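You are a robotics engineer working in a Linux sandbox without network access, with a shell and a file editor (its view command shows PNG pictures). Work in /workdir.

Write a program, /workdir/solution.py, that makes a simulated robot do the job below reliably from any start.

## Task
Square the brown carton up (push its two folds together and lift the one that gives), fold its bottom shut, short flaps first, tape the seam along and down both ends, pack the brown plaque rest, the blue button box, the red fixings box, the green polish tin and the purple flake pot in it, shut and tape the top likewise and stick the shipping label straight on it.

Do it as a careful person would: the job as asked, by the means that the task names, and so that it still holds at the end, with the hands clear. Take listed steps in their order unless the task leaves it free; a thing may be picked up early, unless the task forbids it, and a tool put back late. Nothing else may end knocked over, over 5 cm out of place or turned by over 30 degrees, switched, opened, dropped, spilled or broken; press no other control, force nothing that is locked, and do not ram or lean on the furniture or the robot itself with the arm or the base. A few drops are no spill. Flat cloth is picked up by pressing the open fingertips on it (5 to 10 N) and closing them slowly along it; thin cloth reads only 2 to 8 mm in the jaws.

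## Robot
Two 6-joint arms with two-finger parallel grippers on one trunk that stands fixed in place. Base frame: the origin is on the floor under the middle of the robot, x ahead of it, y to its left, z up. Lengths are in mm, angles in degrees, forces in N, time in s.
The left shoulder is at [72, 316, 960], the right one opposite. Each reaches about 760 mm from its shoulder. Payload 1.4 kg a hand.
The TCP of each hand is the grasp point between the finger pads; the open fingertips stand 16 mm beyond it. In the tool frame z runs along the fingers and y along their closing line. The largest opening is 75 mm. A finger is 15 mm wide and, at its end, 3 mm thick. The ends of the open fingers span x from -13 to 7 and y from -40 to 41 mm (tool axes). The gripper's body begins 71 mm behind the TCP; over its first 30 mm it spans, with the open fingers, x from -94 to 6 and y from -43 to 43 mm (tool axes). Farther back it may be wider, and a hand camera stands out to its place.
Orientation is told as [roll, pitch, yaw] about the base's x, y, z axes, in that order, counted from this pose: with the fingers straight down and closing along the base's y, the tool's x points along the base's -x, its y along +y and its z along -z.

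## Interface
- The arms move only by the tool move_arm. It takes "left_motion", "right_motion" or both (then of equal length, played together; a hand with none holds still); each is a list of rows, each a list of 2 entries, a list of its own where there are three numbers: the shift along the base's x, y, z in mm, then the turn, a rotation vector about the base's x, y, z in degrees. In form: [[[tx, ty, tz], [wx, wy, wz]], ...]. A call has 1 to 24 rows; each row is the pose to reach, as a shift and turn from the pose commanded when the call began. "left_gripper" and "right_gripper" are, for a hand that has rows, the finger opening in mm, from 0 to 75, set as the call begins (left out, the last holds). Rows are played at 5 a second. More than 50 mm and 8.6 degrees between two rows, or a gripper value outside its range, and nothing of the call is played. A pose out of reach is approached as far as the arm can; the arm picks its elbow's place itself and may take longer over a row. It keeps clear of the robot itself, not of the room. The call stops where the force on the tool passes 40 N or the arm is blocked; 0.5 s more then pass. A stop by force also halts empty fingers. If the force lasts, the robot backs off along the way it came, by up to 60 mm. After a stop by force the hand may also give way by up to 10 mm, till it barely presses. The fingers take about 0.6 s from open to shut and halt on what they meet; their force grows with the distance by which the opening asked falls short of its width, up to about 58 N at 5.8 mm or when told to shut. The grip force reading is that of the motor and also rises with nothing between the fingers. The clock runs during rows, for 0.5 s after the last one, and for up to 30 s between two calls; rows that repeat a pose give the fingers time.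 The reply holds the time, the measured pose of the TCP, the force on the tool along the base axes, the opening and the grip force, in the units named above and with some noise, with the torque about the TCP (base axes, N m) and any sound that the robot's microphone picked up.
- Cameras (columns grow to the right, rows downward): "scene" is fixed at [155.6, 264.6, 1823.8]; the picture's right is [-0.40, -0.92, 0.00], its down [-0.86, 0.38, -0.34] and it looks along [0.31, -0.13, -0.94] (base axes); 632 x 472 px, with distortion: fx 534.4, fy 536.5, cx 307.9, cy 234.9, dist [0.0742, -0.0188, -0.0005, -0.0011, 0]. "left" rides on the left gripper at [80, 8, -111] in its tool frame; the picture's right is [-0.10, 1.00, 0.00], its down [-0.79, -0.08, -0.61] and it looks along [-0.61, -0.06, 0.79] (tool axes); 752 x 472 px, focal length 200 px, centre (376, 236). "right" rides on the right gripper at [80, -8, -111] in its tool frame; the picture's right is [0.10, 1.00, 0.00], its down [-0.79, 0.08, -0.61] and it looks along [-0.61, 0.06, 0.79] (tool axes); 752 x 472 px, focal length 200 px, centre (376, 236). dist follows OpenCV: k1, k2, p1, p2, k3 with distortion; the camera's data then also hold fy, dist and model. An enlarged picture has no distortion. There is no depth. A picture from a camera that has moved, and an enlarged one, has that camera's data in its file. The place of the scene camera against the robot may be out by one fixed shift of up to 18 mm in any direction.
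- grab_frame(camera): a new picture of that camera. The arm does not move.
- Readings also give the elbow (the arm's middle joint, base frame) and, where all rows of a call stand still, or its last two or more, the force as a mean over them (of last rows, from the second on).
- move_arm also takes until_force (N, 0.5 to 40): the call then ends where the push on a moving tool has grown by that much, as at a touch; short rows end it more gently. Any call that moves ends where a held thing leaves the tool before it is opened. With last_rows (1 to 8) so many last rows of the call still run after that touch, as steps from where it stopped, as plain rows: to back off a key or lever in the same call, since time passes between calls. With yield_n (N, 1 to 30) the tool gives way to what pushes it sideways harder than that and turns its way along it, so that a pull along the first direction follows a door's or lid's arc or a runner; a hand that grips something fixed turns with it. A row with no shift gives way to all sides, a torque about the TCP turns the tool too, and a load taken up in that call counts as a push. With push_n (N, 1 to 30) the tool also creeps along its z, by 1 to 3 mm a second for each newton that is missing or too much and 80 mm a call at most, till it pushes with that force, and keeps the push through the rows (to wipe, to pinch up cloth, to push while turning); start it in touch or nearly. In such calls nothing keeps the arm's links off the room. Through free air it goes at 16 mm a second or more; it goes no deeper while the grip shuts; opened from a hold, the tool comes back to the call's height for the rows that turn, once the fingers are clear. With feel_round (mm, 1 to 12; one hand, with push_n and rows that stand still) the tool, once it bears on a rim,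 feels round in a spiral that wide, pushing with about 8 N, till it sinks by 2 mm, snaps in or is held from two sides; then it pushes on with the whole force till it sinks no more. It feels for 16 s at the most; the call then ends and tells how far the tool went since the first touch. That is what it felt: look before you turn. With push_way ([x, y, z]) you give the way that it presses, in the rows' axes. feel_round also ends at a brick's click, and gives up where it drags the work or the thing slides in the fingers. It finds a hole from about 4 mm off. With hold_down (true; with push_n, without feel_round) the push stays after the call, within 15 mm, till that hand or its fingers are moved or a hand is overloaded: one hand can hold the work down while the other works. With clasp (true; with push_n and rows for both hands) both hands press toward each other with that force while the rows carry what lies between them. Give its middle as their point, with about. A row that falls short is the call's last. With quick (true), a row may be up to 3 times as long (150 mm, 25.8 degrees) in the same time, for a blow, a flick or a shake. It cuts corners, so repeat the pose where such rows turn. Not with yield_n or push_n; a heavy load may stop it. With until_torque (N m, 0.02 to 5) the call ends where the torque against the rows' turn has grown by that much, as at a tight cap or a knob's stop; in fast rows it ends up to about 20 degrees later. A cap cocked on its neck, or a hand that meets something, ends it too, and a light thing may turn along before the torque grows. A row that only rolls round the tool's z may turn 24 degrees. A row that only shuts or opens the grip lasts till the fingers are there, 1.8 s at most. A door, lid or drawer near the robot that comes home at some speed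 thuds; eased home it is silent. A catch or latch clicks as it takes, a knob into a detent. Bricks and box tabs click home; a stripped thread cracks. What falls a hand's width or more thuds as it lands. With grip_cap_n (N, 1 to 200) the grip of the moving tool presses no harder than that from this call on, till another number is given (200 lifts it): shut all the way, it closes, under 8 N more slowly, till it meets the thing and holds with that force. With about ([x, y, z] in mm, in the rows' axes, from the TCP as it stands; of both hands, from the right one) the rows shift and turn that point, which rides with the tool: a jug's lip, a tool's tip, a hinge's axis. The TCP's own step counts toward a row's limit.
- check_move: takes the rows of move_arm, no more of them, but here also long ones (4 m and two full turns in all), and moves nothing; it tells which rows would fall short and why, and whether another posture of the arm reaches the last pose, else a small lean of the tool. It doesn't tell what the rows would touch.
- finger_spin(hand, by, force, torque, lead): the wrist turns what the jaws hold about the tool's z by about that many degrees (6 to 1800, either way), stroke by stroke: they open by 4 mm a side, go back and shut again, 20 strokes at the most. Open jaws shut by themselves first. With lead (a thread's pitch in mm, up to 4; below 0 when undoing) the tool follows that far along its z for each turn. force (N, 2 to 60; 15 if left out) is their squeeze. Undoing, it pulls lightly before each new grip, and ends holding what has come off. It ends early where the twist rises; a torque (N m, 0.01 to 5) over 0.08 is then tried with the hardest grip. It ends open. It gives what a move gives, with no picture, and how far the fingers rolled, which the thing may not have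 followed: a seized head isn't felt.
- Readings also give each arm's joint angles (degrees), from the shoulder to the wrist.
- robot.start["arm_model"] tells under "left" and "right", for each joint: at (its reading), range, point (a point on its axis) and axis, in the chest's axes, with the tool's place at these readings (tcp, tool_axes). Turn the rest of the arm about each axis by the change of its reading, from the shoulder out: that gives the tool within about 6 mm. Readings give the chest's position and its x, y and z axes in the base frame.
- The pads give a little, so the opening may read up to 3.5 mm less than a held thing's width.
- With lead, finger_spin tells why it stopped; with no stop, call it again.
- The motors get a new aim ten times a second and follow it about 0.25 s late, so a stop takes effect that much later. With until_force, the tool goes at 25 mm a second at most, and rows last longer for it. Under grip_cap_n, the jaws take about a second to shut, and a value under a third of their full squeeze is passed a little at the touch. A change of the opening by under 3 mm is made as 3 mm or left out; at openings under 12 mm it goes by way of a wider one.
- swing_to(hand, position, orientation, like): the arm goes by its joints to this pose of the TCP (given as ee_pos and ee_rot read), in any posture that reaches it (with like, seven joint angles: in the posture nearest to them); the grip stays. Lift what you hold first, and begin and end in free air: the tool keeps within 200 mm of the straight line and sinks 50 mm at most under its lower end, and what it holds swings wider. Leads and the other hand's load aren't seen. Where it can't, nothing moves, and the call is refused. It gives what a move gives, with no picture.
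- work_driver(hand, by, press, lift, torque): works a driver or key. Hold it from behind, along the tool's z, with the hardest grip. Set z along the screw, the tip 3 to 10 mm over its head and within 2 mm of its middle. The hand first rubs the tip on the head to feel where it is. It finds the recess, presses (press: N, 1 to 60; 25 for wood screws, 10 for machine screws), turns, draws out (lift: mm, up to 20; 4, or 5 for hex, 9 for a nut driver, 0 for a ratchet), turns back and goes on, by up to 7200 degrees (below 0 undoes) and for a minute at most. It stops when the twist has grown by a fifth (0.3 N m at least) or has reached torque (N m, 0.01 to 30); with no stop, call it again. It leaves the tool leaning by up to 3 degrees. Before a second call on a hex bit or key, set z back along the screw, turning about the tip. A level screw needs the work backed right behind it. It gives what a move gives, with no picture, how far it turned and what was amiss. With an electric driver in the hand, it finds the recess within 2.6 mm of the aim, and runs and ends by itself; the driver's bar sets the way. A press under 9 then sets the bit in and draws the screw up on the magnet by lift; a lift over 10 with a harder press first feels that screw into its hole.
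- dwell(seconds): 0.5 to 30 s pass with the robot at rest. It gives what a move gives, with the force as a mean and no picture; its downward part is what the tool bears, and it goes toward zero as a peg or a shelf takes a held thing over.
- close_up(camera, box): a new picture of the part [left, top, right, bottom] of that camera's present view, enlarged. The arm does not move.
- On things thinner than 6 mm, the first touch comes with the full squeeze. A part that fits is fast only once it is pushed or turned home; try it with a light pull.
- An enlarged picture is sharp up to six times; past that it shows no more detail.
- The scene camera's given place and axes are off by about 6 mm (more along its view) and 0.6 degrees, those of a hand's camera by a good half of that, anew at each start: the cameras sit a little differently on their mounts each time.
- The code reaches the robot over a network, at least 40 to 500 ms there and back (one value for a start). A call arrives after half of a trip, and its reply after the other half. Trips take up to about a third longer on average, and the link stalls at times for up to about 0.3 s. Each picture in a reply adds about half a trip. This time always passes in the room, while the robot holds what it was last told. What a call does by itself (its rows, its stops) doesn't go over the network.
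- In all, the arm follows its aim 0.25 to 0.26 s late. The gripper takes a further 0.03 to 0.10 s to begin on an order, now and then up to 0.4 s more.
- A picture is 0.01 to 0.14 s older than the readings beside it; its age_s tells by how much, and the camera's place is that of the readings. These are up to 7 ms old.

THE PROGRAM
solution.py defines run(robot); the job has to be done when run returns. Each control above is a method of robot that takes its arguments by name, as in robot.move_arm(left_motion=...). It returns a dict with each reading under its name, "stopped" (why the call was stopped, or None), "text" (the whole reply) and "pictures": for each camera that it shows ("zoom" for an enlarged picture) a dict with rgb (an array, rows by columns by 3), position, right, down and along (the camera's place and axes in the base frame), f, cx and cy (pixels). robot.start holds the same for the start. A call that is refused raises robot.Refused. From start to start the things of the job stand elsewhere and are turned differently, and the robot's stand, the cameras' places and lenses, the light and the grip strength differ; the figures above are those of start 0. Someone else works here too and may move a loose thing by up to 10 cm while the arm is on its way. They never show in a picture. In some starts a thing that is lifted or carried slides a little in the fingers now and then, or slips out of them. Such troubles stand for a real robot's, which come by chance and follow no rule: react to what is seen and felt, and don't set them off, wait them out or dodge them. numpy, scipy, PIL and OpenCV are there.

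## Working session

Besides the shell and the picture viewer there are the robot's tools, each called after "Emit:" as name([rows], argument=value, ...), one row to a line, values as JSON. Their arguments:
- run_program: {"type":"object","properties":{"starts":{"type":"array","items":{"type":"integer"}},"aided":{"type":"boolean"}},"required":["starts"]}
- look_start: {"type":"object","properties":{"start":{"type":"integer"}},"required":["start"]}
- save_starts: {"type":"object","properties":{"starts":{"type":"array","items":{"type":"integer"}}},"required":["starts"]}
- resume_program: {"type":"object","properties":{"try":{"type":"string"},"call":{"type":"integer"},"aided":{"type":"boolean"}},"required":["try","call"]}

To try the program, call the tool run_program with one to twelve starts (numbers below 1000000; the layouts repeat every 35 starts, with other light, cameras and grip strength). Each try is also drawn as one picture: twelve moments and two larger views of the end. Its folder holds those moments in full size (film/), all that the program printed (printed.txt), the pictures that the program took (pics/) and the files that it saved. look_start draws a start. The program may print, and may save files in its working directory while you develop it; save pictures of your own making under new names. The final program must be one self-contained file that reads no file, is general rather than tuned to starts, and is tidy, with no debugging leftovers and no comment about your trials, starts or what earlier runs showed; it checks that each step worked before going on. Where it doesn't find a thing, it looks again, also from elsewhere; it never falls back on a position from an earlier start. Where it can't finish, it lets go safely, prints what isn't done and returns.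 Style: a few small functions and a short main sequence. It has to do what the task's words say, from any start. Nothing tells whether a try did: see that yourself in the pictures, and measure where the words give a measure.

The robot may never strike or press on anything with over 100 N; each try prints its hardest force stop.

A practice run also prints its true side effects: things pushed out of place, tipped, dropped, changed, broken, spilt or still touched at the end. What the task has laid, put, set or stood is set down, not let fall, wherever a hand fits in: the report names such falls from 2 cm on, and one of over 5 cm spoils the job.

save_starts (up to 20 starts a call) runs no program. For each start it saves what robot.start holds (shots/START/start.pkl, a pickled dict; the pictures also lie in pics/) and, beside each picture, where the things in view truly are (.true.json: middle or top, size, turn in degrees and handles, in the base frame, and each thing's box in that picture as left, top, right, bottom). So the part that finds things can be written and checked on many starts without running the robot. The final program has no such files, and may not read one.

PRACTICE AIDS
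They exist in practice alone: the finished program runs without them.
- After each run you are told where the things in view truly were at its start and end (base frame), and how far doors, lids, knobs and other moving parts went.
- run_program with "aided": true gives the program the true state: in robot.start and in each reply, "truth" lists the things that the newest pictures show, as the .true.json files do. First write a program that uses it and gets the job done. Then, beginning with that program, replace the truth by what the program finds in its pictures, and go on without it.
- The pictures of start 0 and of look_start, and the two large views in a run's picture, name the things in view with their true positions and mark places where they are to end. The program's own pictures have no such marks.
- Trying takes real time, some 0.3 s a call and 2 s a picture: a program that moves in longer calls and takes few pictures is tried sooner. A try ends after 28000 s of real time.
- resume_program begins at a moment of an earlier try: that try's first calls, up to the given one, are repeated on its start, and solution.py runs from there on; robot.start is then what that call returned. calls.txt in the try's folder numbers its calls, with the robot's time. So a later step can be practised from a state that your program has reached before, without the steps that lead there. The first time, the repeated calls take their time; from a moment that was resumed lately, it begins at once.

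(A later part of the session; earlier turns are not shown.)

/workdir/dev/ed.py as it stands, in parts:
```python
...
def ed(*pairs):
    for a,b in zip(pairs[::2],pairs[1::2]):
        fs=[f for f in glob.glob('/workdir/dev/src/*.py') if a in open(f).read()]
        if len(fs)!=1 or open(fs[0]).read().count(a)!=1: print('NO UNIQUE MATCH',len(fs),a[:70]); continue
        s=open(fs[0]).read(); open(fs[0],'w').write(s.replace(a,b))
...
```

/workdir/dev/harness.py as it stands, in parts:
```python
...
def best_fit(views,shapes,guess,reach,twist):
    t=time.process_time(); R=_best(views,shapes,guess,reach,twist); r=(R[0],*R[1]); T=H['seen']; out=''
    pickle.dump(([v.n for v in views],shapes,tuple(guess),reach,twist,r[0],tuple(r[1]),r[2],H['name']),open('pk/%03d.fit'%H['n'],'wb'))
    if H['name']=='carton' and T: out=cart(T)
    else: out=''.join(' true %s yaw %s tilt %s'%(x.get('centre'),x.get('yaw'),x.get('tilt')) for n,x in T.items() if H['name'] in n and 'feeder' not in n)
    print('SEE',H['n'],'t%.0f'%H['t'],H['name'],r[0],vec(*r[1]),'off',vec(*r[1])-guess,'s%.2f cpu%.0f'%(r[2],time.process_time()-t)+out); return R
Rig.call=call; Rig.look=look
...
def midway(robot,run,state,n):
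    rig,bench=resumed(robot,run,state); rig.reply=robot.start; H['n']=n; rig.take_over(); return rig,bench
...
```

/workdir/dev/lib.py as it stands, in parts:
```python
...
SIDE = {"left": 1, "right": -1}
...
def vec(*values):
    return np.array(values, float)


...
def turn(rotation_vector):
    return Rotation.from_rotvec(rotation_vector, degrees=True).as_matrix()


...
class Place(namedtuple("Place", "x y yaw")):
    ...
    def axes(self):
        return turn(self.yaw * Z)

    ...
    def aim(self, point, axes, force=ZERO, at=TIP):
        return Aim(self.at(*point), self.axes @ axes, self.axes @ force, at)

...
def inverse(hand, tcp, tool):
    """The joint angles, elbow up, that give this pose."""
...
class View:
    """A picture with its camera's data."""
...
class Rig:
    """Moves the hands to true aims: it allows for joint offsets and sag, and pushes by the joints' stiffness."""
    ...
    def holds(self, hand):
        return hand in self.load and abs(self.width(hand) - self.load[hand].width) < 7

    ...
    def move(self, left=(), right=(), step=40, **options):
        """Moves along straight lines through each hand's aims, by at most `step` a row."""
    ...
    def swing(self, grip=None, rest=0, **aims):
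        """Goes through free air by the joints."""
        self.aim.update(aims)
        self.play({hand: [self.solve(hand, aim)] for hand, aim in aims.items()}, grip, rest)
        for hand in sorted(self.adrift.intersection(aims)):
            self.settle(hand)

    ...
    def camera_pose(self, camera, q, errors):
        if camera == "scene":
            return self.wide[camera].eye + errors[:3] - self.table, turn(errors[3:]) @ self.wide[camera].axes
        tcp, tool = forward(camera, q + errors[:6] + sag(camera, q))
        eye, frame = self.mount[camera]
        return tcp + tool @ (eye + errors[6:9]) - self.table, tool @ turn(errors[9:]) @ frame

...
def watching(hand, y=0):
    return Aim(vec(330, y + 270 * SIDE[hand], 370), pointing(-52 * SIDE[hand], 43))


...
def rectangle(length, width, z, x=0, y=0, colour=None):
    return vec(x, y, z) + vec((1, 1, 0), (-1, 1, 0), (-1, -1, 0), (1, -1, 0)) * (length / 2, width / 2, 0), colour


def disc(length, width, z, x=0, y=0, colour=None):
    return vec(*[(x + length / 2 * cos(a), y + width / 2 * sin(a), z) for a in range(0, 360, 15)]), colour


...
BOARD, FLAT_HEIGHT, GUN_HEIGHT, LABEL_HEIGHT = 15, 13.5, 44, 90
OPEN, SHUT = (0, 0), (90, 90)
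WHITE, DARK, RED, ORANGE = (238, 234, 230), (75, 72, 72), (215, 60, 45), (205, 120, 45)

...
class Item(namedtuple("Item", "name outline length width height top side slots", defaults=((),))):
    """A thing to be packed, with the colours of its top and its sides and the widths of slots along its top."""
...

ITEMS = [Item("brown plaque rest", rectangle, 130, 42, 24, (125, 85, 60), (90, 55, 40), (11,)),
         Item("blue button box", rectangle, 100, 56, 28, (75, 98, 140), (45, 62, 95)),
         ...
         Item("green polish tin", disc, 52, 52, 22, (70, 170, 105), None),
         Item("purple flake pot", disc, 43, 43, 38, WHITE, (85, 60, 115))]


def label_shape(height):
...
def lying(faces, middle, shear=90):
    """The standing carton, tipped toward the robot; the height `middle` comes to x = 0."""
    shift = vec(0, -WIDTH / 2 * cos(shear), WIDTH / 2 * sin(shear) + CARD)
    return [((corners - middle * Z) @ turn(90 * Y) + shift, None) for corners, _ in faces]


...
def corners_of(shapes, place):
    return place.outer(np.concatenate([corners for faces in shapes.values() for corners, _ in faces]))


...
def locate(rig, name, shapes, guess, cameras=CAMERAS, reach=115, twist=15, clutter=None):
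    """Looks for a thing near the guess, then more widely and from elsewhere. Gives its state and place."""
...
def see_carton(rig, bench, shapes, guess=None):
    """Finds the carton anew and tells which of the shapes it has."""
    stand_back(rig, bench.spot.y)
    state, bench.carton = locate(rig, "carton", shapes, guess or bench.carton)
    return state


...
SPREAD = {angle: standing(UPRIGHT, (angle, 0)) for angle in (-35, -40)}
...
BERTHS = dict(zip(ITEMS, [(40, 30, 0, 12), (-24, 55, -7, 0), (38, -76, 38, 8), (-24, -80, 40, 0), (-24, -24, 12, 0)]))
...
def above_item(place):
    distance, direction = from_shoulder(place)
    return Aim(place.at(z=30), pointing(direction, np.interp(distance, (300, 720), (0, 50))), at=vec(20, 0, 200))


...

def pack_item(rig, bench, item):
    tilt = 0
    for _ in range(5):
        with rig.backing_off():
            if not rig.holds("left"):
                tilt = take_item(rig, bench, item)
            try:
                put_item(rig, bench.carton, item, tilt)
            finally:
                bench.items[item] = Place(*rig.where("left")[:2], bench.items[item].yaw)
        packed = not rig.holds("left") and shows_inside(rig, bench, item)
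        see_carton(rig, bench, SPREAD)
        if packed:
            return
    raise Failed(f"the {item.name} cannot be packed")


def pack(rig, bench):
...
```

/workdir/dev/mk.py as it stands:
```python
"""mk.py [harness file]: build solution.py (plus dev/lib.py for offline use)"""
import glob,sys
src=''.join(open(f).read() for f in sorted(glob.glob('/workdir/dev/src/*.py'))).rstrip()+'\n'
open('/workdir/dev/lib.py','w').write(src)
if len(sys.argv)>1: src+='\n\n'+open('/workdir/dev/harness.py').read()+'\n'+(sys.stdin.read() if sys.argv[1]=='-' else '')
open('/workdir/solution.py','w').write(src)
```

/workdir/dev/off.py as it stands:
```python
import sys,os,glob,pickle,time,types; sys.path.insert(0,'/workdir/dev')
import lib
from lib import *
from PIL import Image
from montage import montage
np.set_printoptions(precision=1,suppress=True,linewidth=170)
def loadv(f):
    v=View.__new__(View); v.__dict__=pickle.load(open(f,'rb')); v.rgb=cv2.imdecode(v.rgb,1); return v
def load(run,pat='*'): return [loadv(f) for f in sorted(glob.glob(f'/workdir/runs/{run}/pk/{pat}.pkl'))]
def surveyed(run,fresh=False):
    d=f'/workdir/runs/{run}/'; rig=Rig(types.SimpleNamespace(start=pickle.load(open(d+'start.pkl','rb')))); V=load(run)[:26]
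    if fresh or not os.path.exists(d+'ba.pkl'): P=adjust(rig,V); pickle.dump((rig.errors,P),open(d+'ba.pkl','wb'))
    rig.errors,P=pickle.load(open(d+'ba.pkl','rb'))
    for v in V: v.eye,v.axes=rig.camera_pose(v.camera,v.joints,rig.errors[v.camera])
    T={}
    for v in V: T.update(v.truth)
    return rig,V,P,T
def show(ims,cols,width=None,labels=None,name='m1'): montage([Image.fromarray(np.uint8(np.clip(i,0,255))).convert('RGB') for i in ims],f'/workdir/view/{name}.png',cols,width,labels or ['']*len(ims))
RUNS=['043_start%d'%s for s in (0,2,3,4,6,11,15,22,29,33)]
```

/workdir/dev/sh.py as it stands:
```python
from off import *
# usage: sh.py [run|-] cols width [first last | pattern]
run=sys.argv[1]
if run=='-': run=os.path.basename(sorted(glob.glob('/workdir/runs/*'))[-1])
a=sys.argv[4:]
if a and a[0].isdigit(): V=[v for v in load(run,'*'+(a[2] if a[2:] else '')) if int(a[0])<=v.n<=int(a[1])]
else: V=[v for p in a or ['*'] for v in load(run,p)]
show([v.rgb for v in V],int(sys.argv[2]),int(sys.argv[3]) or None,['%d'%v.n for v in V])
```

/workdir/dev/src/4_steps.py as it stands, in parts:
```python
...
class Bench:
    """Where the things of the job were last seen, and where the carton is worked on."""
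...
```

View /workdir/view/m1.png

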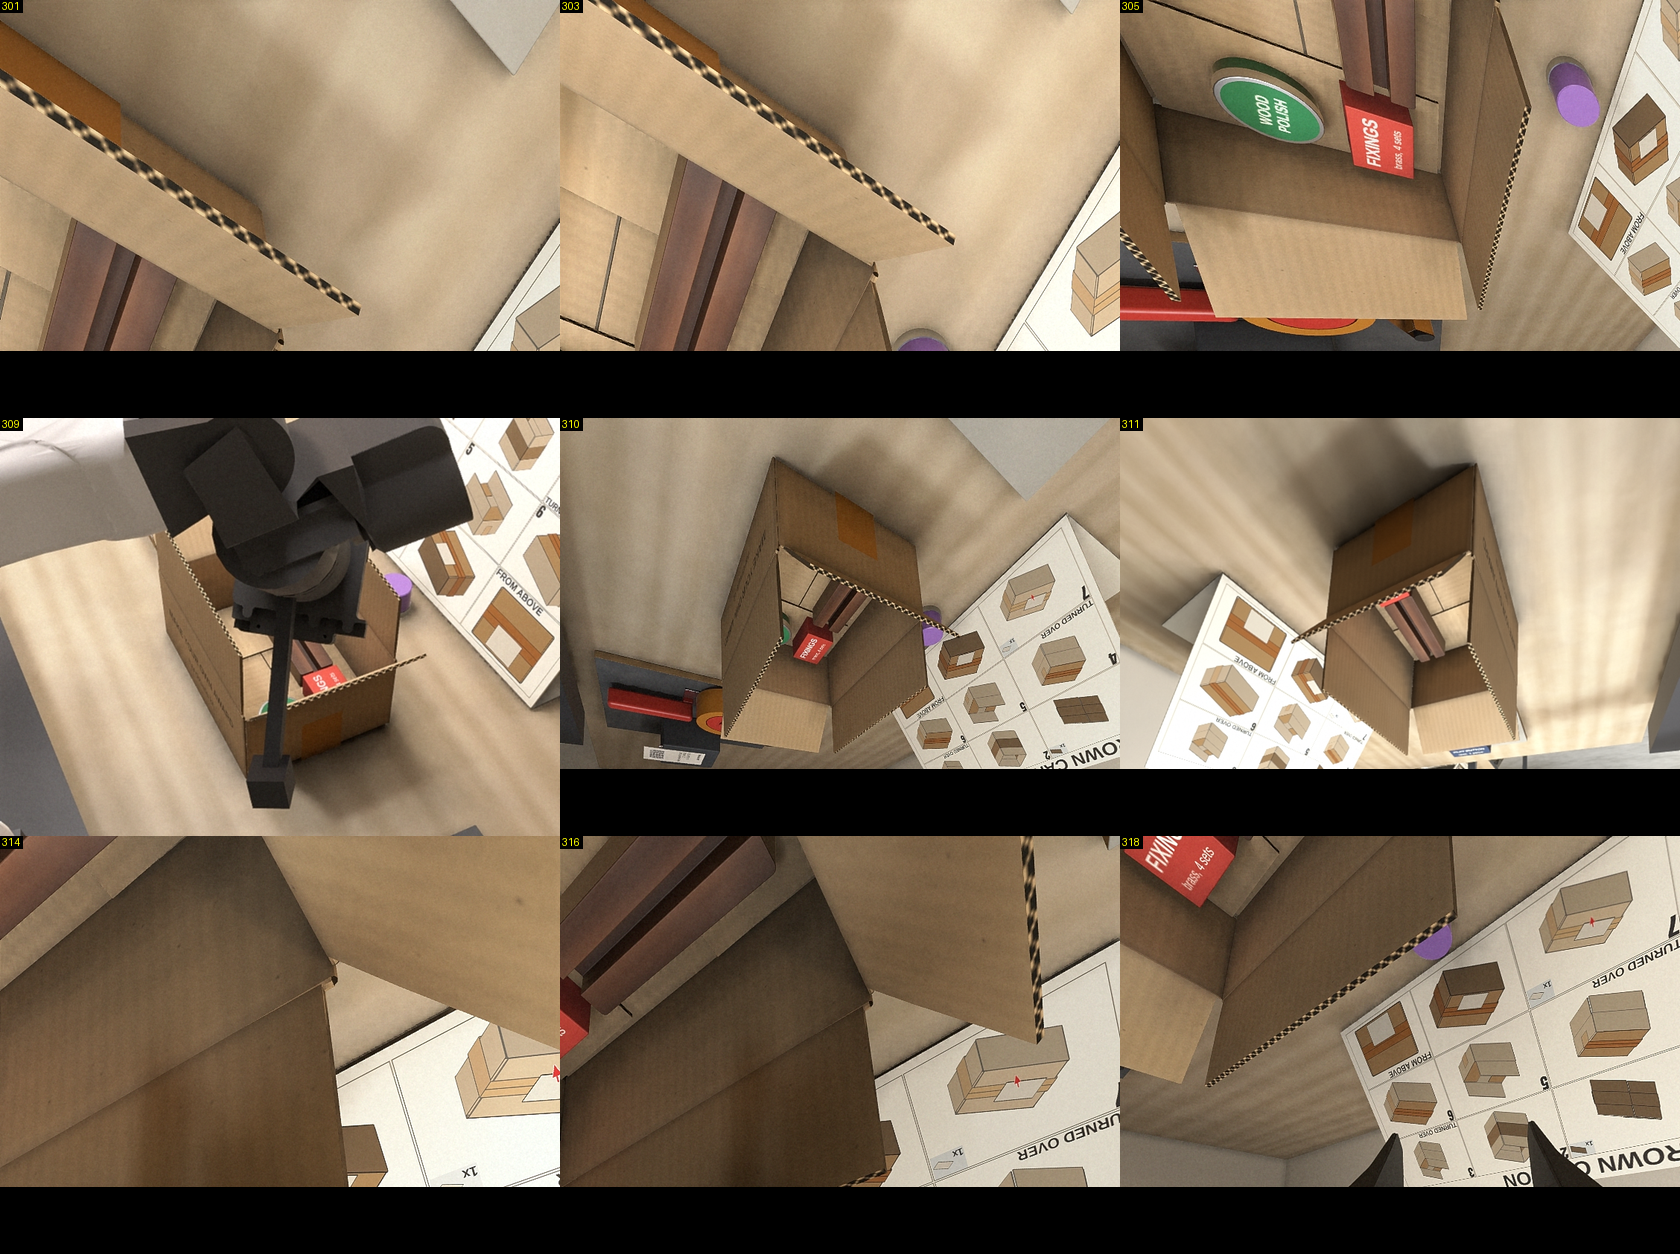

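```bash
cd /workdir; for f in $(grep -l "left hand): the held" runs/0[6-9]*/log.txt runs/0[6-9]*/printed.txt 2>/dev/null); do echo "$f $(grep -c 'Backing.*left hand): the held' $f) $(grep -E 'Giving|labelled' $f | cut -c1-60)"; done; for f in $(grep -l "left hand): the held" runs/0[7-9]*/log.txt); do grep -B1 -A6 'Backing.*left hand): the held' $f | grep -E 'put_item|Backing|SEE' | cut -c1-130; done | head -60
```

```text
runs/070_start3/log.txt 1 Giving up: no whole strip of tape stays on the seam. Not don
runs/072_start6/log.txt 1 Giving up: no whole strip of tape stays on the seam. Not don
runs/075_start15/log.txt 1 The carton is packed, taped and labelled.
runs/075_start25/log.txt 1 The carton is packed, taped and labelled.
runs/079_start47/log.txt 1 The carton is packed, taped and labelled.
runs/087_start67/log.txt 1 The carton is packed, taped and labelled.
runs/091_start85/log.txt 1 The carton is packed, taped and labelled.
runs/091_start87/log.txt 1 The carton is packed, taped and labelled.
runs/094_start139/log.txt 1 The carton is packed, taped and labelled.
runs/090_start73/printed.txt 1 Giving up: the purple flake pot is not to be seen. Not done:
runs/090_start74/printed.txt 1 The carton is packed, taped and labelled.
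runs/092_start101/printed.txt 2 The carton is packed, taped and labelled.
runs/092_start103/printed.txt 1 The carton is packed, taped and labelled.
runs/092_start98/printed.txt 1 The carton is packed, taped and labelled.
runs/096_start148/printed.txt 1 Giving up: the purple flake pot is not to be seen. Not done:
    . 251 t584 put_item:1212 l [515 120 243] e[113 218   5] F[-1  0  0] w31
Backing off: stopped in row 6 (left hand): the held thing left the tool; the commanded pose is now the measured one
SEE 258 t590 carton -40 [415.  -18.5  -1.2] off [0. 0. 0.] s0.73 cpu2 true [427 -16 792] yaw -91 tilt 90 bt1 lt-40 rt-39 rw89
    . 365 t863 put_item:1250 l [623 275 124] e[   1   -1 -118] F[0 0 1] w30
Backing off: stopped in row 3 (left hand): the held thing left the tool; the commanded pose is now the measured one
SEE 373 t871 carton -40 [440.1 -22.7   0.3] off [ 0.  -0.6 -0.2] s0.66 cpu2 true [427 -15 792] yaw -88 tilt 90 bt1 lt-39 rt-40 rw8
    . 255 t591 put_item:1306 l [560 389 240] e[0 0 0] F[-3 -1 -1] w21
Backing off: stopped in row 6 (left hand): the held thing left the tool; the commanded pose is now the measured one
SEE 263 t598 carton -40 [415.8   1.4  -1. ] off [-1.3  2.   0. ] s0.73 cpu2 true [424   0 792] yaw -91 tilt 90 bt1 lt-36 rt-39 rw8
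    . 292 t667 put_item:1306 l [592 387 208] e[  1   1 -34] F[1 0 0] w35
Backing off: stopped in row 6 (left hand): the held thing left the tool; the commanded pose is now the measured one
SEE 300 t676 carton -40 [423.1  33.    1.3] off [-1.3  0.7  0.2] s0.81 cpu2 true [432  25 792] yaw -90 tilt 90 bt1 lt-40 rt-38 rw8
    . 215 t474 put_item:1315 l [490 279 183] e[ -2   0 -57] F[ 0  0 -1] w15
Backing off: stopped in row 5 (left hand): the held thing left the tool; the commanded pose is now the measured one
SEE 223 t480 carton -40 [421.5 -17.8  -2.1] off [ 0.7  2.7 -0.5] s0.63 cpu1
    . 318 t643 put_item:1379 l [579 336 203] e[  0   0 -40] F[ 3  0 -1] w38
Backing off: stopped in row 5 (left hand): the held thing left the tool; the commanded pose is now the measured one
SEE 322 t646 blue button box packed [582.6 335.   31.6] off [ 0.7 -0.7  0. ] s0.81 cpu1
    . 202 t508 put_item:1381 l [395 385 204] e[  0   1 -36] F[ 0 -1 -1] w23
Backing off: stopped in row 6 (left hand): the held thing left the tool; the commanded pose is now the measured one
SEE 206 t513 blue button box packed [403.6 385.5  94.5] off [8.2 0.8 0. ] s0.96 cpu1
    . 237 t577 put_item:1381 l [592 404 201] e[ -2  -1 -41] F[6 1 1] w12
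Backing off: stopped in row 6 (left hand): the held thing left the tool; the commanded pose is now the measured one
SEE 241 t582 red fixings box packed [ 521.   490.1 -152.5] off [-73.1  81.8 -69.6] s0.00 cpu1
SEE 243 t585 red fixings box packed [670.3 558.8 -72. ] off [ 76.2 150.5  10.9] s0.01 cpu1
    . 293 t653 put_item:1394 l [507 470 205] e[  1   0 -35] F[2 2 1] w13
Backing off: stopped in row 6 (left hand): the held thing left the tool; the commanded pose is now the measured one
SEE 297 t657 red fixings box packed [517.3 463.9 -55.7] off [ 8.  -1.5  1.2] s0.71 cpu1
```

Emit:
save_starts(starts=[148])

```text
shots/148: start.pkl, pics/000_scene.true.json, pics/000_right.true.json, pics/000_left.true.json
```

```bash
cd /workdir; ls runs/096_start148/pics | grep png | head -40 | tr '\n' ' '; grep -n "home_in\|locate(\|suppress(Failed)\|BERTHS" dev/src/*.py; cat dev/ed.py; sed -n 1,45p runs/096_start148/calls.txt | tr '\n' ';'
```

```text
000_left.png 000_right.png 000_scene.png 005_left.png 006_right.png 009_left.png 010_right.png 012_left.png 013_right.png 016_left.png 017_right.png 019_left.png 020_right.png 023_left.png 024_right.png 028_left.png 029_right.png 032_left.png 033_right.png 035_left.png 036_right.png 039_left.png 040_right.png 043_left.png 044_right.png 045_scene.png 046_zoom.png 047_zoom.png 048_zoom.png 051_zoom.png 052_zoom.png 053_zoom.png 061_zoom.png 062_zoom.png 064_zoom.png 072_zoom.png 073_zoom.png 074_zoom.png 084_zoom.png 085_zoom.png dev/src/3_vision.py:200:def locate(rig, name, shapes, guess, cameras=CAMERAS, reach=115, twist=15, clutter=None):
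dev/src/3_vision.py:212:def home_in(rig, hand, opening, name, shape_at, viewpoint, place, **options):
dev/src/3_vision.py:216:        guess, place = place, locate(rig, name, {"at rest": shape_at(place)}, place, [hand], **options)[1]
dev/src/4_steps.py:56:    with suppress(Failed):
dev/src/4_steps.py:64:    state, bench.carton = locate(rig, "carton", shapes, guess or bench.carton)
dev/src/4_steps.py:319:        place = home_in(rig, "right", 55, "tape gun", shape_at, lambda seen: at_gun(bench, seen, 170), place, twist=30)
dev/src/4_steps.py:370:                place = locate(rig, "tape gun", {"at rest": GUN}, bench.gun, ["scene", "right"], 220, 90)[1]
dev/src/4_steps.py:435:            fold, bench.carton = locate(rig, "carton", shapes, bench.carton, ["scene", "right"])
dev/src/5_pack.py:6:BERTHS = dict(zip(ITEMS, [(40, 30, 0, 12), (-24, 55, -7, 0), (38, -76, 38, 8), (-24, -80, 40, 0), (-24, -24, 12, 0)]))
dev/src/5_pack.py:47:    for tilt in sorted(range(-6, 52, 3), key=lambda tilt: abs(tilt - BERTHS[item][2])):
dev/src/5_pack.py:83:        place = bench.items[item] = home_in(rig, "left", opening, item.name, shape_at, above_item, bench.items[item],
dev/src/5_pack.py:108:    x, y, tilt, lean = BERTHS[item]
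dev/src/5_pack.py:119:    shapes, tilt = {"packed": item.shape(2 * CARD)}, BERTHS[item][2]
dev/src/5_pack.py:120:    with suppress(Failed):
dev/src/5_pack.py:122:        bench.items[item] = locate(rig, item.name, shapes, bench.items[item], ["left"], 60, item.twist)[1]
dev/src/5_pack.py:164:        place = home_in(rig, "right", 36, "label", lambda _: shape, at_end, place)
dev/src/5_pack.py:198:    bench.carton = locate(rig, "carton", {"taped": taped(UPRIGHT)}, bench.carton, ["scene", "left"])[1]
dev/src/5_pack.py:203:    if not locate(rig, "label", {"stuck on": label_shape(TOP)}, goal, reach=30)[1].near(goal, 25, 8):
dev/src/9_main.py:14:    with suppress(Failed):
dev/src/9_main.py:17:        with suppress(Failed):
dev/src/9_main.py:19:    with suppress(Failed):
import glob,sys
def ed(*pairs):
    for a,b in zip(pairs[::2],pairs[1::2]):
        fs=[f for f in glob.glob('/workdir/dev/src/*.py') if a in open(f).read()]
        if len(fs)!=1 or open(fs[0]).read().count(a)!=1: print('NO UNIQUE MATCH',len(fs),a[:70]); continue
        s=open(fs[0]).read(); open(fs[0],'w').write(s.replace(a,b))
def cut(f,a,b,new):
    f=glob.glob('/workdir/dev/src/'+f+'*')[0]; s=open(f).read(); i=s.index(a); j=s.index(b,i) if b else len(s); open(f,'w').write(s[:i]+new+s[j:])
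1 3.6 s move_arm;2 4.7 s swing_to;3 5.8 s swing_to;4 6.2 s grab_frame;5 6.9 s grab_frame;6 11.4 s move_arm;7 11.8 s grab_frame;8 12.4 s grab_frame;9 15.2 s move_arm;10 15.6 s grab_frame;11 16.2 s grab_frame;12 19.3 s move_arm;13 19.7 s grab_frame;14 20.4 s grab_frame;15 23.3 s move_arm;16 23.7 s grab_frame;17 24.3 s grab_frame;18 27.3 s move_arm;19 27.7 s grab_frame;20 28.3 s grab_frame;21 34.3 s move_arm;22 35.5 s move_arm;23 35.9 s grab_frame;24 36.5 s grab_frame;25 39.5 s move_arm;26 39.9 s grab_frame;27 40.5 s grab_frame;28 43.8 s move_arm;29 44.2 s grab_frame;30 44.8 s grab_frame;31 48.1 s move_arm;32 48.6 s grab_frame;33 49.2 s grab_frame;34 53.8 s move_arm;35 54.2 s grab_frame;36 54.8 s grab_frame;37 55.4 s grab_frame;38 56.0 s close_up;39 56.6 s close_up;40 57.3 s close_up;41 88.8 s move_arm;42 89.2 s close_up;43 89.8 s close_up;44 90.5 s close_up;45 95.6 s move_arm;
```

```bash
cd /workdir/dev; cat > rb.py <<'E'
"""rebuild the state of a plain run: rb.py RUN START"""
from off import *
import json
def views_of(rig,run):
    V=[]
    for f in sorted(glob.glob(f'/workdir/runs/{run}/pics/*.png'))[3:]:
        j=json.load(open(f[:-3]+'json')); j['rgb']=np.array(Image.open(f).convert('RGB'))
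        cam=f[:-4].split('_')[-1]
        if cam=='zoom': cam='scene' if np.linalg.norm(vec(*j['position'])-rig.wide['scene'].eye)<5 else 'left'
        v=View(cam,j); v.n=int(f.split('/')[-1][:3])
        if cam in SIDE:
            e,fr=rig.mount[cam]; tool=v.axes@fr.T; v.joints=inverse(cam,v.eye-tool@e,tool)
        v.eye,v.axes=rig.camera_pose(cam,v.joints,rig.errors[cam]); V.append(v)
    return V
def rig_of(start): return Rig(types.SimpleNamespace(start=pickle.load(open(f'/workdir/shots/{start}/start.pkl','rb'))))
if __name__=='__main__':
    run,start=sys.argv[1:3]; rig=rig_of(start); bench=Bench(rig,views_of(rig,run)[:26])
    print(rig.errors,rig.table,bench.packing,bench.order,list(bench.items.values()))
    d={k:v for k,v in rig.__dict__.items() if k not in('robot','reply','wide')}; d['aim']={h:tuple(a) for h,a in rig.aim.items()}; d['wide']={c:v.__dict__ for c,v in rig.wide.items()}
    d['load']={}; d['obstacles']=bench.obstacles; b={k:tuple(v) for k,v in bench.__dict__.items() if isinstance(v,Place)}
    pickle.dump((d,b,[tuple(p) for p in bench.items.values()],{k:v for k,v in rig.reply.items() if k!='pictures'}),open(f'/workdir/runs/{run}/state_1.pkl','wb'))
E
python rb.py 096_start148 148; sed -n 305,380p src/4_steps.py
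```

```text
{'left': array([-1.8,  0.3,  0.5,  4.1, -0.3,  0.7, -3. ,  0.5,  5.8,  0. , -0.2, -0. ]), 'right': array([ 1.1,  0.1,  0.1,  0.1, -2.3, -2.7, -1. ,  0.5,  5. , -0.1, -0.4, -0. ]), 'scene': array([20.2,  9.6,  0.4,  0.3,  0.6,  1.5])} [  0.    0.  734.6] Place(x=np.float64(435.0), y=np.float64(18.46563471690277), yaw=0) Place(x=np.float64(569.4136338213921), y=np.float64(429.0265808810625), yaw=np.float64(-3.4080262636236687)) [Place(x=np.float64(582.1406328750762), y=np.float64(556.7844455312095), yaw=np.float64(-5.00461686696813)), Place(x=np.float64(525.8470410628018), y=np.float64(320.8772946859903), yaw=np.float64(-4.614797171842843)), Place(x=np.float64(615.8586352657005), y=np.float64(400.0), yaw=np.float64(-3.752443885122638)), Place(x=np.float64(543.2795289855072), y=np.float64(488.2570048309178), yaw=np.float64(0.0)), Place(x=np.float64(513.2756642512078), y=np.float64(409.1342995169082), yaw=np.float64(0.0))]
    return place.aim(GUN_GRIP + (gun_level(bench, place) + GUN_HEIGHT + up) * Z, GUN_HAND, at=ZERO)


def handle_edges(rig):
    """The edges in that part of the right hand's picture where the gripped handle is."""
    return rig.look("right").edges[12:138, 312:488]


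def approach_gun(rig, bench, place):
    """Brings the open hand over the gun's handle, on its board or on the table, and gives the gun's place."""
    def shape_at(place):
        return [(corners + gun_level(bench, place) * Z, colour) for corners, colour in GUN]

    for _ in range(3):
        place = home_in(rig, "right", 55, "tape gun", shape_at, lambda seen: at_gun(bench, seen, 170), place, twist=30)
        rig.move(right=[at_gun(bench, place, 65)], rest=1)
        if still_there(rig, "right", shape_at(place), place):
            break
    return place


def grip_gun(rig, bench, place):
    rig.move(right=[at_gun(bench, place)], step=20, rest=1)
    if not rig.take("right", Load(at_gun(bench, bench.gun), 22, 3.2, GUN_MIDDLE)):
        raise Stopped("the fingers have missed the tape gun")


def lift_gun(rig):
    rig.move(right=rig.shifted("right", 10 * Z, 200 * Z), step=30, rest=2)


def at_roller(place, x, z, slope, force=ZERO):
    """The gun upright over the place's x axis, its roller at (x, z) and its nose down by `slope`."""
    return place.aim((x, 0, z), turn(90 * X) @ turn(-slope * Z) @ GUN_HAND, force, ROLLER)


def beside(seam, top):
    return at_roller(seam.moved(0, -170, -20), 110, top + 45, 48)


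def take_gun(rig, bench, ready):
    """Brings the gun to the ready pose. If it swivels in the fingers, it is laid down and taken anew."""
    def sits_firmly():
        return cv2.matchTemplate(handle_edges(rig), seated, cv2.TM_CCORR).max() > .38 * (seated ** 2).sum()

    place = bench.gun = approach_gun(rig, bench, bench.gun)
    for _ in range(5):
        grip_gun(rig, bench, place)
        seated = handle_edges(rig)[3:-3, 3:-3]
        lift_gun(rig)
        if sits_firmly():
            rig.swing(right=ready)
            if sits_firmly():
                return
        rig.put_back("right")
        place = approach_gun(rig, bench, bench.gun)
    raise Failed("the tape gun does not sit firmly in the fingers")


def lay_gun_down(rig, bench):
    """Lays the gun in its place. If it has slipped out, it is looked for and picked up first."""
    for _ in range(5):
        with rig.backing_off():
            if "right" in rig.load and not rig.holds("right"):
                rig.swing(grip=55, rest=2, left=watching("left"), right=bench.gun.aim((-110, 0, 370), pointing(0, 25)))
                place = locate(rig, "tape gun", {"at rest": GUN}, bench.gun, ["scene", "right"], 220, 90)[1]
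                grip_gun(rig, bench, approach_gun(rig, bench, place))
                lift_gun(rig)
            rig.put_back("right")
            return
    raise Failed("the tape gun cannot be laid back")


def run_tape(rig, seam, top):
    """Rolls a strip up the far wall, along the seam and down the near wall. Tells whether it sounded whole."""
    def roller(x, z, *more):
```

```bash
cd /workdir/dev; python - <<'E'
from ed import *
ed('''ITEMS = [Item("brown''','''class Cylinder(Item):
    """A round thing that lies on its side."""

    def shape(self, floor=BOARD):
        end, axis = disc(self.width, self.width, 0)[0] @ turn(90 * Y), floor + self.width / 2
        ends = [(end + (x, 0, axis), None) for x in (-self.length / 2, self.length / 2)]
        return [rectangle(self.length, self.width, axis, colour=self.top)] + ends


ITEMS = [Item("brown''',
'''WHITE, (85, 60, 115))]
''','''WHITE, (85, 60, 115))]
FALLEN = [ITEMS[-1]._replace(top=LILAC), Cylinder(ITEMS[-1].name, rectangle, 38, 43, 43, LILAC, None)]
''',
'WHITE, DARK, RED, ORANGE = (238, 234, 230), (75, 72, 72), (215, 60, 45), (205, 120, 45)',
'WHITE, DARK, RED, ORANGE, LILAC = (238, 234, 230), (75, 72, 72), (215, 60, 45), (205, 120, 45), (150, 100, 185)',
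'''BERTHS = dict(zip(ITEMS, [(40, 30, 0, 12), (-24, 55, -7, 0), (38, -76, 38, 8), (-24, -80, 40, 0), (-24, -24, 12, 0)]))''',
'''BERTHS = {"brown plaque rest": (40, 30, 0, 12), "blue button box": (-24, 55, -7, 0),
          "red fixings box": (38, -76, 38, 8), "green polish tin": (-24, -80, 40, 0),
          "purple flake pot": (-24, -24, 12, 0)}''',
'abs(tilt - BERTHS[item][2])','abs(tilt - BERTHS[item.name][2])',
'x, y, tilt, lean = BERTHS[item]','x, y, tilt, lean = BERTHS[item.name]',
'BERTHS[item][2]\n','BERTHS[item.name][2]\n',
'''def pack_item(rig''','''def find_dropped(rig, bench, item):
    """Looks from higher up for a thing that has not got into the carton, and gives it as it now lies."""
    shapes = {lying: lying.shape(BOARD / 2) for lying in ITEMS + FALLEN if lying.name == item.name}
    place = bench.items.pop(item)
    with suppress(Failed):
        rig.move([above_item(place)._replace(at=vec(-40, 0, 350))], grip=0, rest=2)
        item, place = locate(rig, item.name, shapes, place, ["left"], 200, 90, corners_of(SPREAD, bench.carton))
    bench.items[item] = place
    return item


def pack_item(rig''',
'''        if packed:
            return
''','''        if packed:
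            return
        if not rig.holds("left"):
            item = find_dropped(rig, bench, item)
''')
E
sed -i "s/print('SEE',H\['n'\],'t%.0f'%H\['t'\],H\['name'\],r\[0\],/print('SEE',H['n'],'t%.0f'%H['t'],H['name'],(type(r[0]).__name__,r[0].top) if isinstance(r[0],Item) else r[0],/; s/pickle.dump((\[v.n for v in views\],shapes,tuple(guess),reach,twist,r\[0\],/pickle.dump(([v.n for v in views],{(str(k) if isinstance(k,Item) else k):v for k,v in shapes.items()},tuple(guess),reach,twist,str(r[0]) if isinstance(r[0],Item) else r[0],/" harness.py
python mk.py - <<'E'
def main(robot):
    rig,bench=midway(robot,'096_start148',1,230)
    bench.carton=bench.packing
    for i in ITEMS[1:2]: bench.items[i]=bench.packing
    rig.swing(rest=1, **{hand: watching(hand, bench.spot.y) for hand in SIDE})
    see_carton(rig,bench,SPREAD)
    item=find_dropped(rig,bench,ITEMS[-1])
    pack_item(rig,bench,item)
    for i in (3,2,0): pack_item(rig,bench,ITEMS[i])
E
```

```text
(no output)
```

Emit:
resume_program(try="096_start148", call=230, aided=true)

```text
start 148: the program ran to its end; ended at 783 s after 100 calls; force stops 0; side effects: none; picture: runs/098_start148/film.png
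truly, at the start (base frame, mm): brown carton middle [483.0, 92.0, 742.0], turned -73.0 degrees; brown plaque rest middle [615.0, 543.0, 767.0], turned -4.0 degrees; brown carton inside top [440.0, 79.0, 828.0], turned -73.0 degrees; blue button box middle [551.0, 307.0, 769.0], turned -4.0 degrees; red fixings box middle [642.0, 386.0, 770.0], turned -4.0 degrees; green polish tin middle [569.0, 472.0, 766.0], turned -4.0 degrees; purple flake pot middle [538.0, 397.0, 774.0], turned -4.0 degrees; shipping label middle [518.0, -437.0, 830.0], turned -90.0 degrees; brown carton front bottom flap middle [393.0, 64.0, 742.0], turned to 0.0 degrees (shut 90.0, open 0.0); brown carton back bottom flap middle [443.0, -98.0, 752.0], turned to 0.0 degrees (shut 90.0, open 0.0); brown carton left bottom flap middle [387.0, 99.0, 749.0], turned to 0.0 degrees (shut 90.0, open 0.0); brown carton right bottom flap middle [457.0, -130.0, 745.0], turned to -0.0 degrees (shut 90.0, open 0.0); brown carton back wall middle [533.0, -71.0, 752.0], turned to 178.0 degrees (shut 90.0, open 0.0); brown carton left wall middle [473.0, 125.0, 749.0], turned to 2.0 degrees (shut 90.0, open 0.0); brown carton right wall middle [543.0, -104.0, 745.0], turned to 2.0 degrees (shut 90.0, open 0.0); brown carton front top flap middle [573.0, 119.0, 742.0], turned to 0.0 degrees (shut 90.0, open 0.0)
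truly, at the end (base frame, mm): brown carton middle [541.0, 12.0, 792.0], turned -89.0 degrees; brown plaque rest middle [497.0, 40.0, 759.0], turned -88.0 degrees; brown carton inside top [454.0, 11.0, 748.0], turned -89.0 degrees; blue button box middle [551.0, 307.0, 769.0], turned -4.0 degrees; red fixings box middle [494.0, -68.0, 762.0], turned -89.0 degrees; green polish tin middle [431.0, -72.0, 758.0], turned -113.0 degrees; purple flake pot middle [431.0, -10.0, 766.0], turned -164.0 degrees; shipping label middle [518.0, -437.0, 830.0], turned -90.0 degrees; brown carton left top flap middle [451.0, 159.0, 871.0], turned to -41.7 degrees (shut 90.0, open 0.0); brown carton right top flap middle [457.0, -141.0, 873.0], turned to -38.6 degrees (shut 90.0, open 0.0); brown carton back top flap middle [368.0, 4.0, 886.0], turned to 1.1 degrees (shut 90.0, open 0.0); brown carton left wall middle [452.0, 130.0, 792.0], turned to 88.2 degrees (shut 90.0, open 0.0); brown carton right wall middle [456.0, -114.0, 792.0], turned to 88.2 degrees (shut 90.0, open 0.0); brown carton front top flap middle [540.0, 12.0, 886.0], turned to 0.7 degrees (shut 90.0, open 0.0); red tape gun middle [559.0, -282.0, 784.0], turned -1.0 degrees; brown carton back wall middle [367.0, 4.0, 792.0], turned to 91.8 degrees (shut 90.0, open 0.0)
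truly, parts that move: brown carton front bottom flap turns from 90 (shut) to 0 (open) degrees: 0 at the start, 0 to 90.3 on the way, 90.1 at the end; brown carton back bottom flap turns from 90 (shut) to 0 (open) degrees: 0 at the start, 0 to 90.3 on the way, 90 at the end; brown carton left bottom flap turns from 90 (shut) to 0 (open) degrees: 0 at the start, 0 to 145.5 on the way, 89.8 at the end; brown carton right bottom flap turns from 90 (shut) to 0 (open) degrees: -0 at the start, -0 to 145.9 on the way, 89.8 at the end; brown carton back wall turns from 90 (shut) to 0 (open) degrees: 178 at the start, 45 to 178 on the way, 91.8 at the end; brown carton left wall turns from 90 (shut) to 0 (open) degrees: 2 at the start, 2 to 121 on the way, 88.2 at the end; brown carton right wall turns from 90 (shut) to 0 (open) degrees: 2 at the start, 2 to 135 on the way, 88.2 at the end; brown carton front top flap turns from 90 (shut) to 0 (open) degrees: 0 at the start, -5.6 to 1.3 on the way, 0.7 at the end
```

```bash
cd /workdir; grep -E 'SEE|INSIDE|STILL|EXC|NOTE' runs/098_start148/log.txt | head -16 | cut -c1-200; ls runs/098_start148/pk | head -24 | tr '\n' ' '
```

```text
SEE 237 t575 carton -40 [439.8  21.1   2.5] off [4.8 2.6 2.5] s0.87 cpu2 true [454   8 792] yaw -89 tilt 90 bt1 lt-41 rt-38 rw88
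SEE 239 t582 purple flake pot ('Cylinder', (150, 100, 185)) [395.4 404.4  -5.9] off [-117.9   -4.7   -5.9] s0.80 cpu3 true [423.0, 395.0, 762.0] yaw -94.0 tilt 88
SEE 241 t588 purple flake pot at rest [397.5 405.9  -7.5] off [ 2.2  1.5 -1.6] s0.84 cpu1 true [423.0, 395.0, 762.0] yaw -94.0 tilt 88
SEE 243 t592 purple flake pot at rest [397.5 401.9  -7.5] off [ 0.  -4.1  0. ] s0.85 cpu1 true [423.0, 395.0, 762.0] yaw -94.0 tilt 88
  STILL 243 True
SEE 253 t616 purple flake pot packed [419.5   1.    6.1] off [-11.7   7.2  13.6] s0.52 cpu1 true [431.0, -10.0, 766.0] yaw -164.0 tilt 83
  INSIDE 253 True
SEE 257 t621 carton -40 [439.8  21.1   2.5] off [0. 0. 0.] s0.85 cpu2 true [454   8 792] yaw -89 tilt 90 bt1 lt-41 rt-38 rw88
SEE 259 t628 green polish tin at rest [538.7 486.8   0. ] off [-4.6 -1.5  0. ] s0.63 cpu0 true [569.0, 472.0, 766.0] yaw -4.0 tilt 0
SEE 261 t631 green polish tin at rest [538.  485.2   0. ] off [-0.7 -1.5  0. ] s0.38 cpu1 true [569.0, 472.0, 766.0] yaw -4.0 tilt 0
  STILL 261 True
SEE 271 t656 green polish tin packed [420.3 -63.4   0. ] off [-14.8   5.    0. ] s0.71 cpu0 true [431.0, -72.0, 758.0] yaw -113.0 tilt 0
  INSIDE 271 True
SEE 275 t660 carton -40 [439.8  21.1   2.5] off [0. 0. 0.] s0.86 cpu1 true [454   8 792] yaw -89 tilt 90 bt1 lt-41 rt-38 rw88
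SEE 277 t666 red fixings box at rest [616.5 400.7  -3.8] off [0.7 0.7 0. ] s0.90 cpu1 true [642.0, 386.0, 770.0] yaw -4.0 tilt 0
SEE 279 t670 red fixings box at rest [615.  403.5  -2.4] off [-1.5  2.8  1.3] s0.34 cpu1 true [642.0, 386.0, 770.0] yaw -4.0 tilt 0
235_scene.pkl 236_left.pkl 237.fit 237_right.pkl 239.fit 239_left.pkl 241.fit 241_left.pkl 243.fit 243_left.pkl 253.fit 253_left.pkl 255_scene.pkl 256_left.pkl 257.fit 257_right.pkl 259.fit 259_left.pkl 261.fit 261_left.pkl 271.fit 271_left.pkl 273_scene.pkl 274_left.pkl 
```

```bash
cd /workdir/dev; python sh.py 098_start148 2 700 '239*' '243*' '253*' '271*'
```

```text
(no output)
```

View /workdir/view/m1.png

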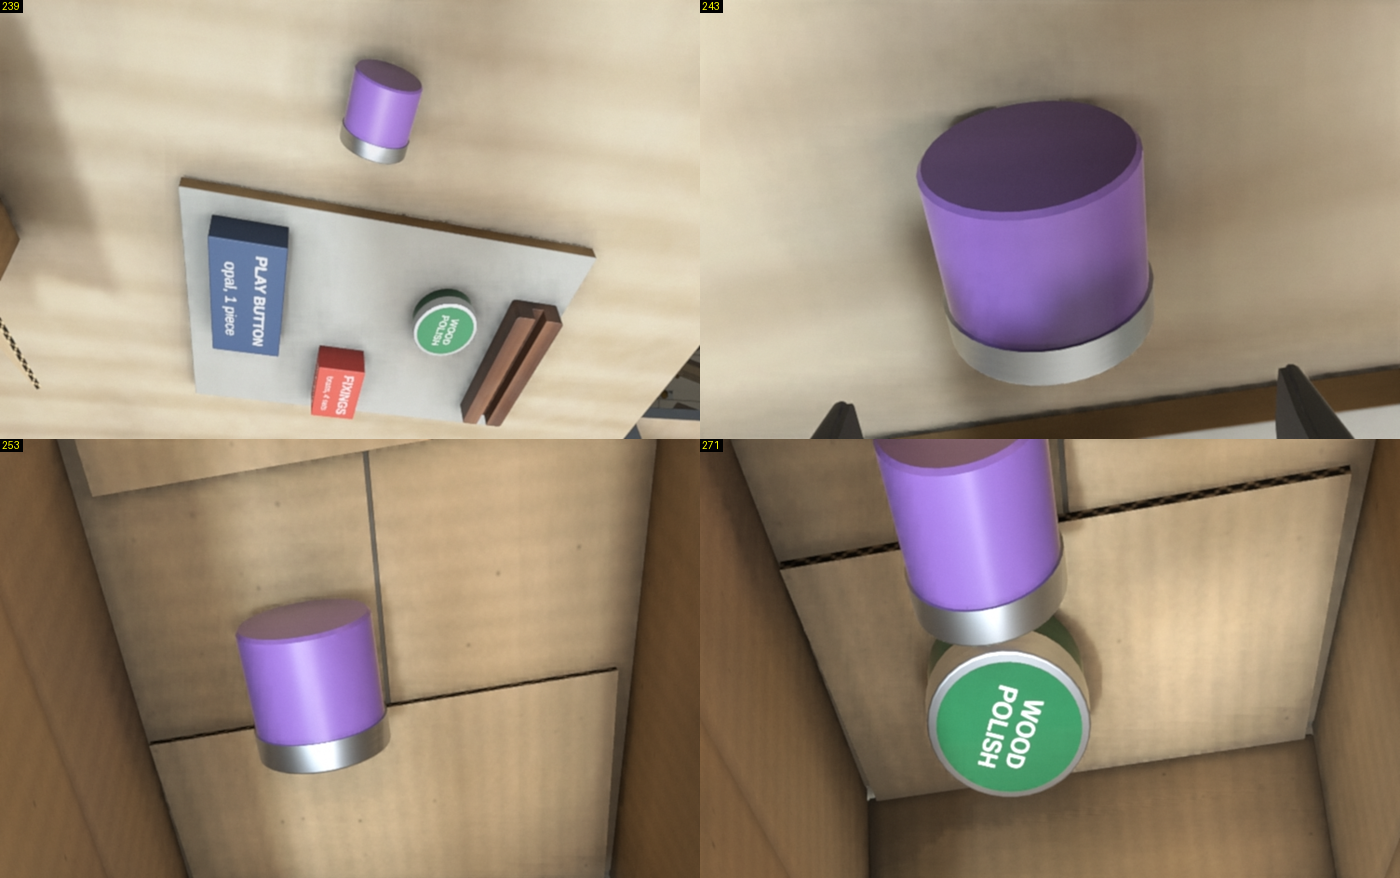

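```bash
cd /workdir; for r in 091_start85 091_start87 094_start139 075_start15 075_start25 079_start47; do echo $r; grep -A22 'Backing.*left hand): the held' runs/$r/log.txt | grep -E '==|SEE' | head -7| cut -c1-150; done
```

```text
091_start85
SEE 206 t513 blue button box packed [403.6 385.5  94.5] off [8.2 0.8 0. ] s0.96 cpu1
SEE 212 t521 carton -40 [419.7  -0.9  -0.5] off [-0.7  0.   0. ] s0.88 cpu2
== 212 t521 real 853 take_item
SEE 214 t528 blue button box at rest [401.4 387.   94.5] off [-2.2  1.5  0. ] s1.31 cpu1
SEE 216 t534 blue button box at rest [401.4 386.1  94.5] off [ 0.  -0.8  0. ] s0.99 cpu1
091_start87
SEE 241 t582 red fixings box packed [ 521.   490.1 -152.5] off [-73.1  81.8 -69.6] s0.00 cpu1
SEE 243 t585 red fixings box packed [670.3 558.8 -72. ] off [ 76.2 150.5  10.9] s0.01 cpu1
SEE 245 t588 red fixings box packed [635.6 617.3 -88.6] off [ 41.5 209.   -5.7] s0.01 cpu1
SEE 251 t597 carton -40 [420.9   7.9  -2. ] off [-2.   0.  -0.2] s0.68 cpu2
== 251 t597 real 979 take_item
SEE 253 t604 red fixings box at rest [598.  405.5 -82.9] off [ 3.9 -2.8  0. ] s0.99 cpu1
SEE 258 t620 red fixings box at rest [532.9 391.  -84.1] off [ 4.6 -2.8 -1.2] s1.16 cpu1
094_start139
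SEE 297 t657 red fixings box packed [517.3 463.9 -55.7] off [ 8.  -1.5  1.2] s0.71 cpu1
SEE 303 t663 carton -40 [427.   17.7  -1.4] off [-1.3 -0.7  0. ] s0.67 cpu2
== 303 t663 real 1129 take_item
SEE 305 t669 red fixings box at rest [512.1 474.4 -55.7] off [-5.3 10.5  0. ] s1.30 cpu1
SEE 307 t672 red fixings box at rest [512.1 473.7 -55.7] off [ 0.  -0.7  0. ] s1.25 cpu1
SEE 309 t677 red fixings box at rest [512.8 470.3 -55.7] off [ 0.7 -3.4  0. ] s0.63 cpu1
075_start15
SEE 263 t598 carton -40 [415.8   1.4  -1. ] off [-1.3  2.   0. ] s0.73 cpu2 true [424   0 792] yaw -91 tilt 90 bt1 lt-36 rt-39 rw89
== 263 t598 real 1107 take_item
SEE 265 t604 green polish tin at rest [564.  400.9   0. ] off [-0.7 10.7  0. ] s0.67 cpu0 true [571.0, 402.0, 766.0] yaw -86.0 tilt 0
SEE 267 t606 green polish tin at rest [564.  404.5   0. ] off [0.  3.5 0. ] s0.67 cpu0 true [571.0, 402.0, 766.0] yaw -86.0 tilt 0
SEE 269 t608 green polish tin at rest [561.2 402.3   2. ] off [-2.8 -2.2  2. ] s0.32 cpu0 true [571.0, 402.0, 766.0] yaw -86.0 tilt 0
SEE 281 t632 carton -40 [415.8   0.1  -1. ] off [ 0.  -1.3  0. ] s0.73 cpu2 true [424   0 792] yaw -91 tilt 90 bt1 lt-36 rt-39 rw89
075_start25
SEE 300 t676 carton -40 [423.1  33.    1.3] off [-1.3  0.7  0.2] s0.81 cpu2 true [432  25 792] yaw -90 tilt 90 bt1 lt-40 rt-38 rw88
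== 300 t676 real 1209 take_item
SEE 302 t682 blue button box at rest [599.6 387.4  61.6] off [ 4.6 -0.7  0. ] s0.77 cpu1 true [613.0, 379.0, 769.0] yaw 61.0 tilt 0
SEE 304 t686 blue button box at rest [599.6 388.9  61.6] off [0.  1.5 0. ] s0.57 cpu1 true [613.0, 379.0, 769.0] yaw 61.0 tilt 0
SEE 316 t712 carton -40 [423.7  33.    1.1] off [ 0.7  0.  -0.2] s0.88 cpu2 true [432  25 792] yaw -90 tilt 90 bt1 lt-40 rt-38 rw88
== 316 t712 real 1266 shut_top
== 316 t712 real 1266 bring
079_start47
SEE 223 t480 carton -40 [421.5 -17.8  -2.1] off [ 0.7  2.7 -0.5] s0.63 cpu1
== 223 t480 real 741 take_item
SEE 225 t484 brown plaque rest at rest [503.6 274.2 -48.2] off [13.5 -4.6  0.7] s1.19 cpu1
SEE 227 t486 brown plaque rest at rest [503.6 273.5 -48.8] off [ 0.  -0.7 -0.7] s1.22 cpu1
SEE 229 t490 brown plaque rest at rest [505.  273.  -48.2] off [ 1.3 -0.5  0.7] s0.59 cpu0
SEE 241 t511 carton -40 [420.2 -17.8  -1.5] off [-1.3  0.   0.6] s0.66 cpu1
```

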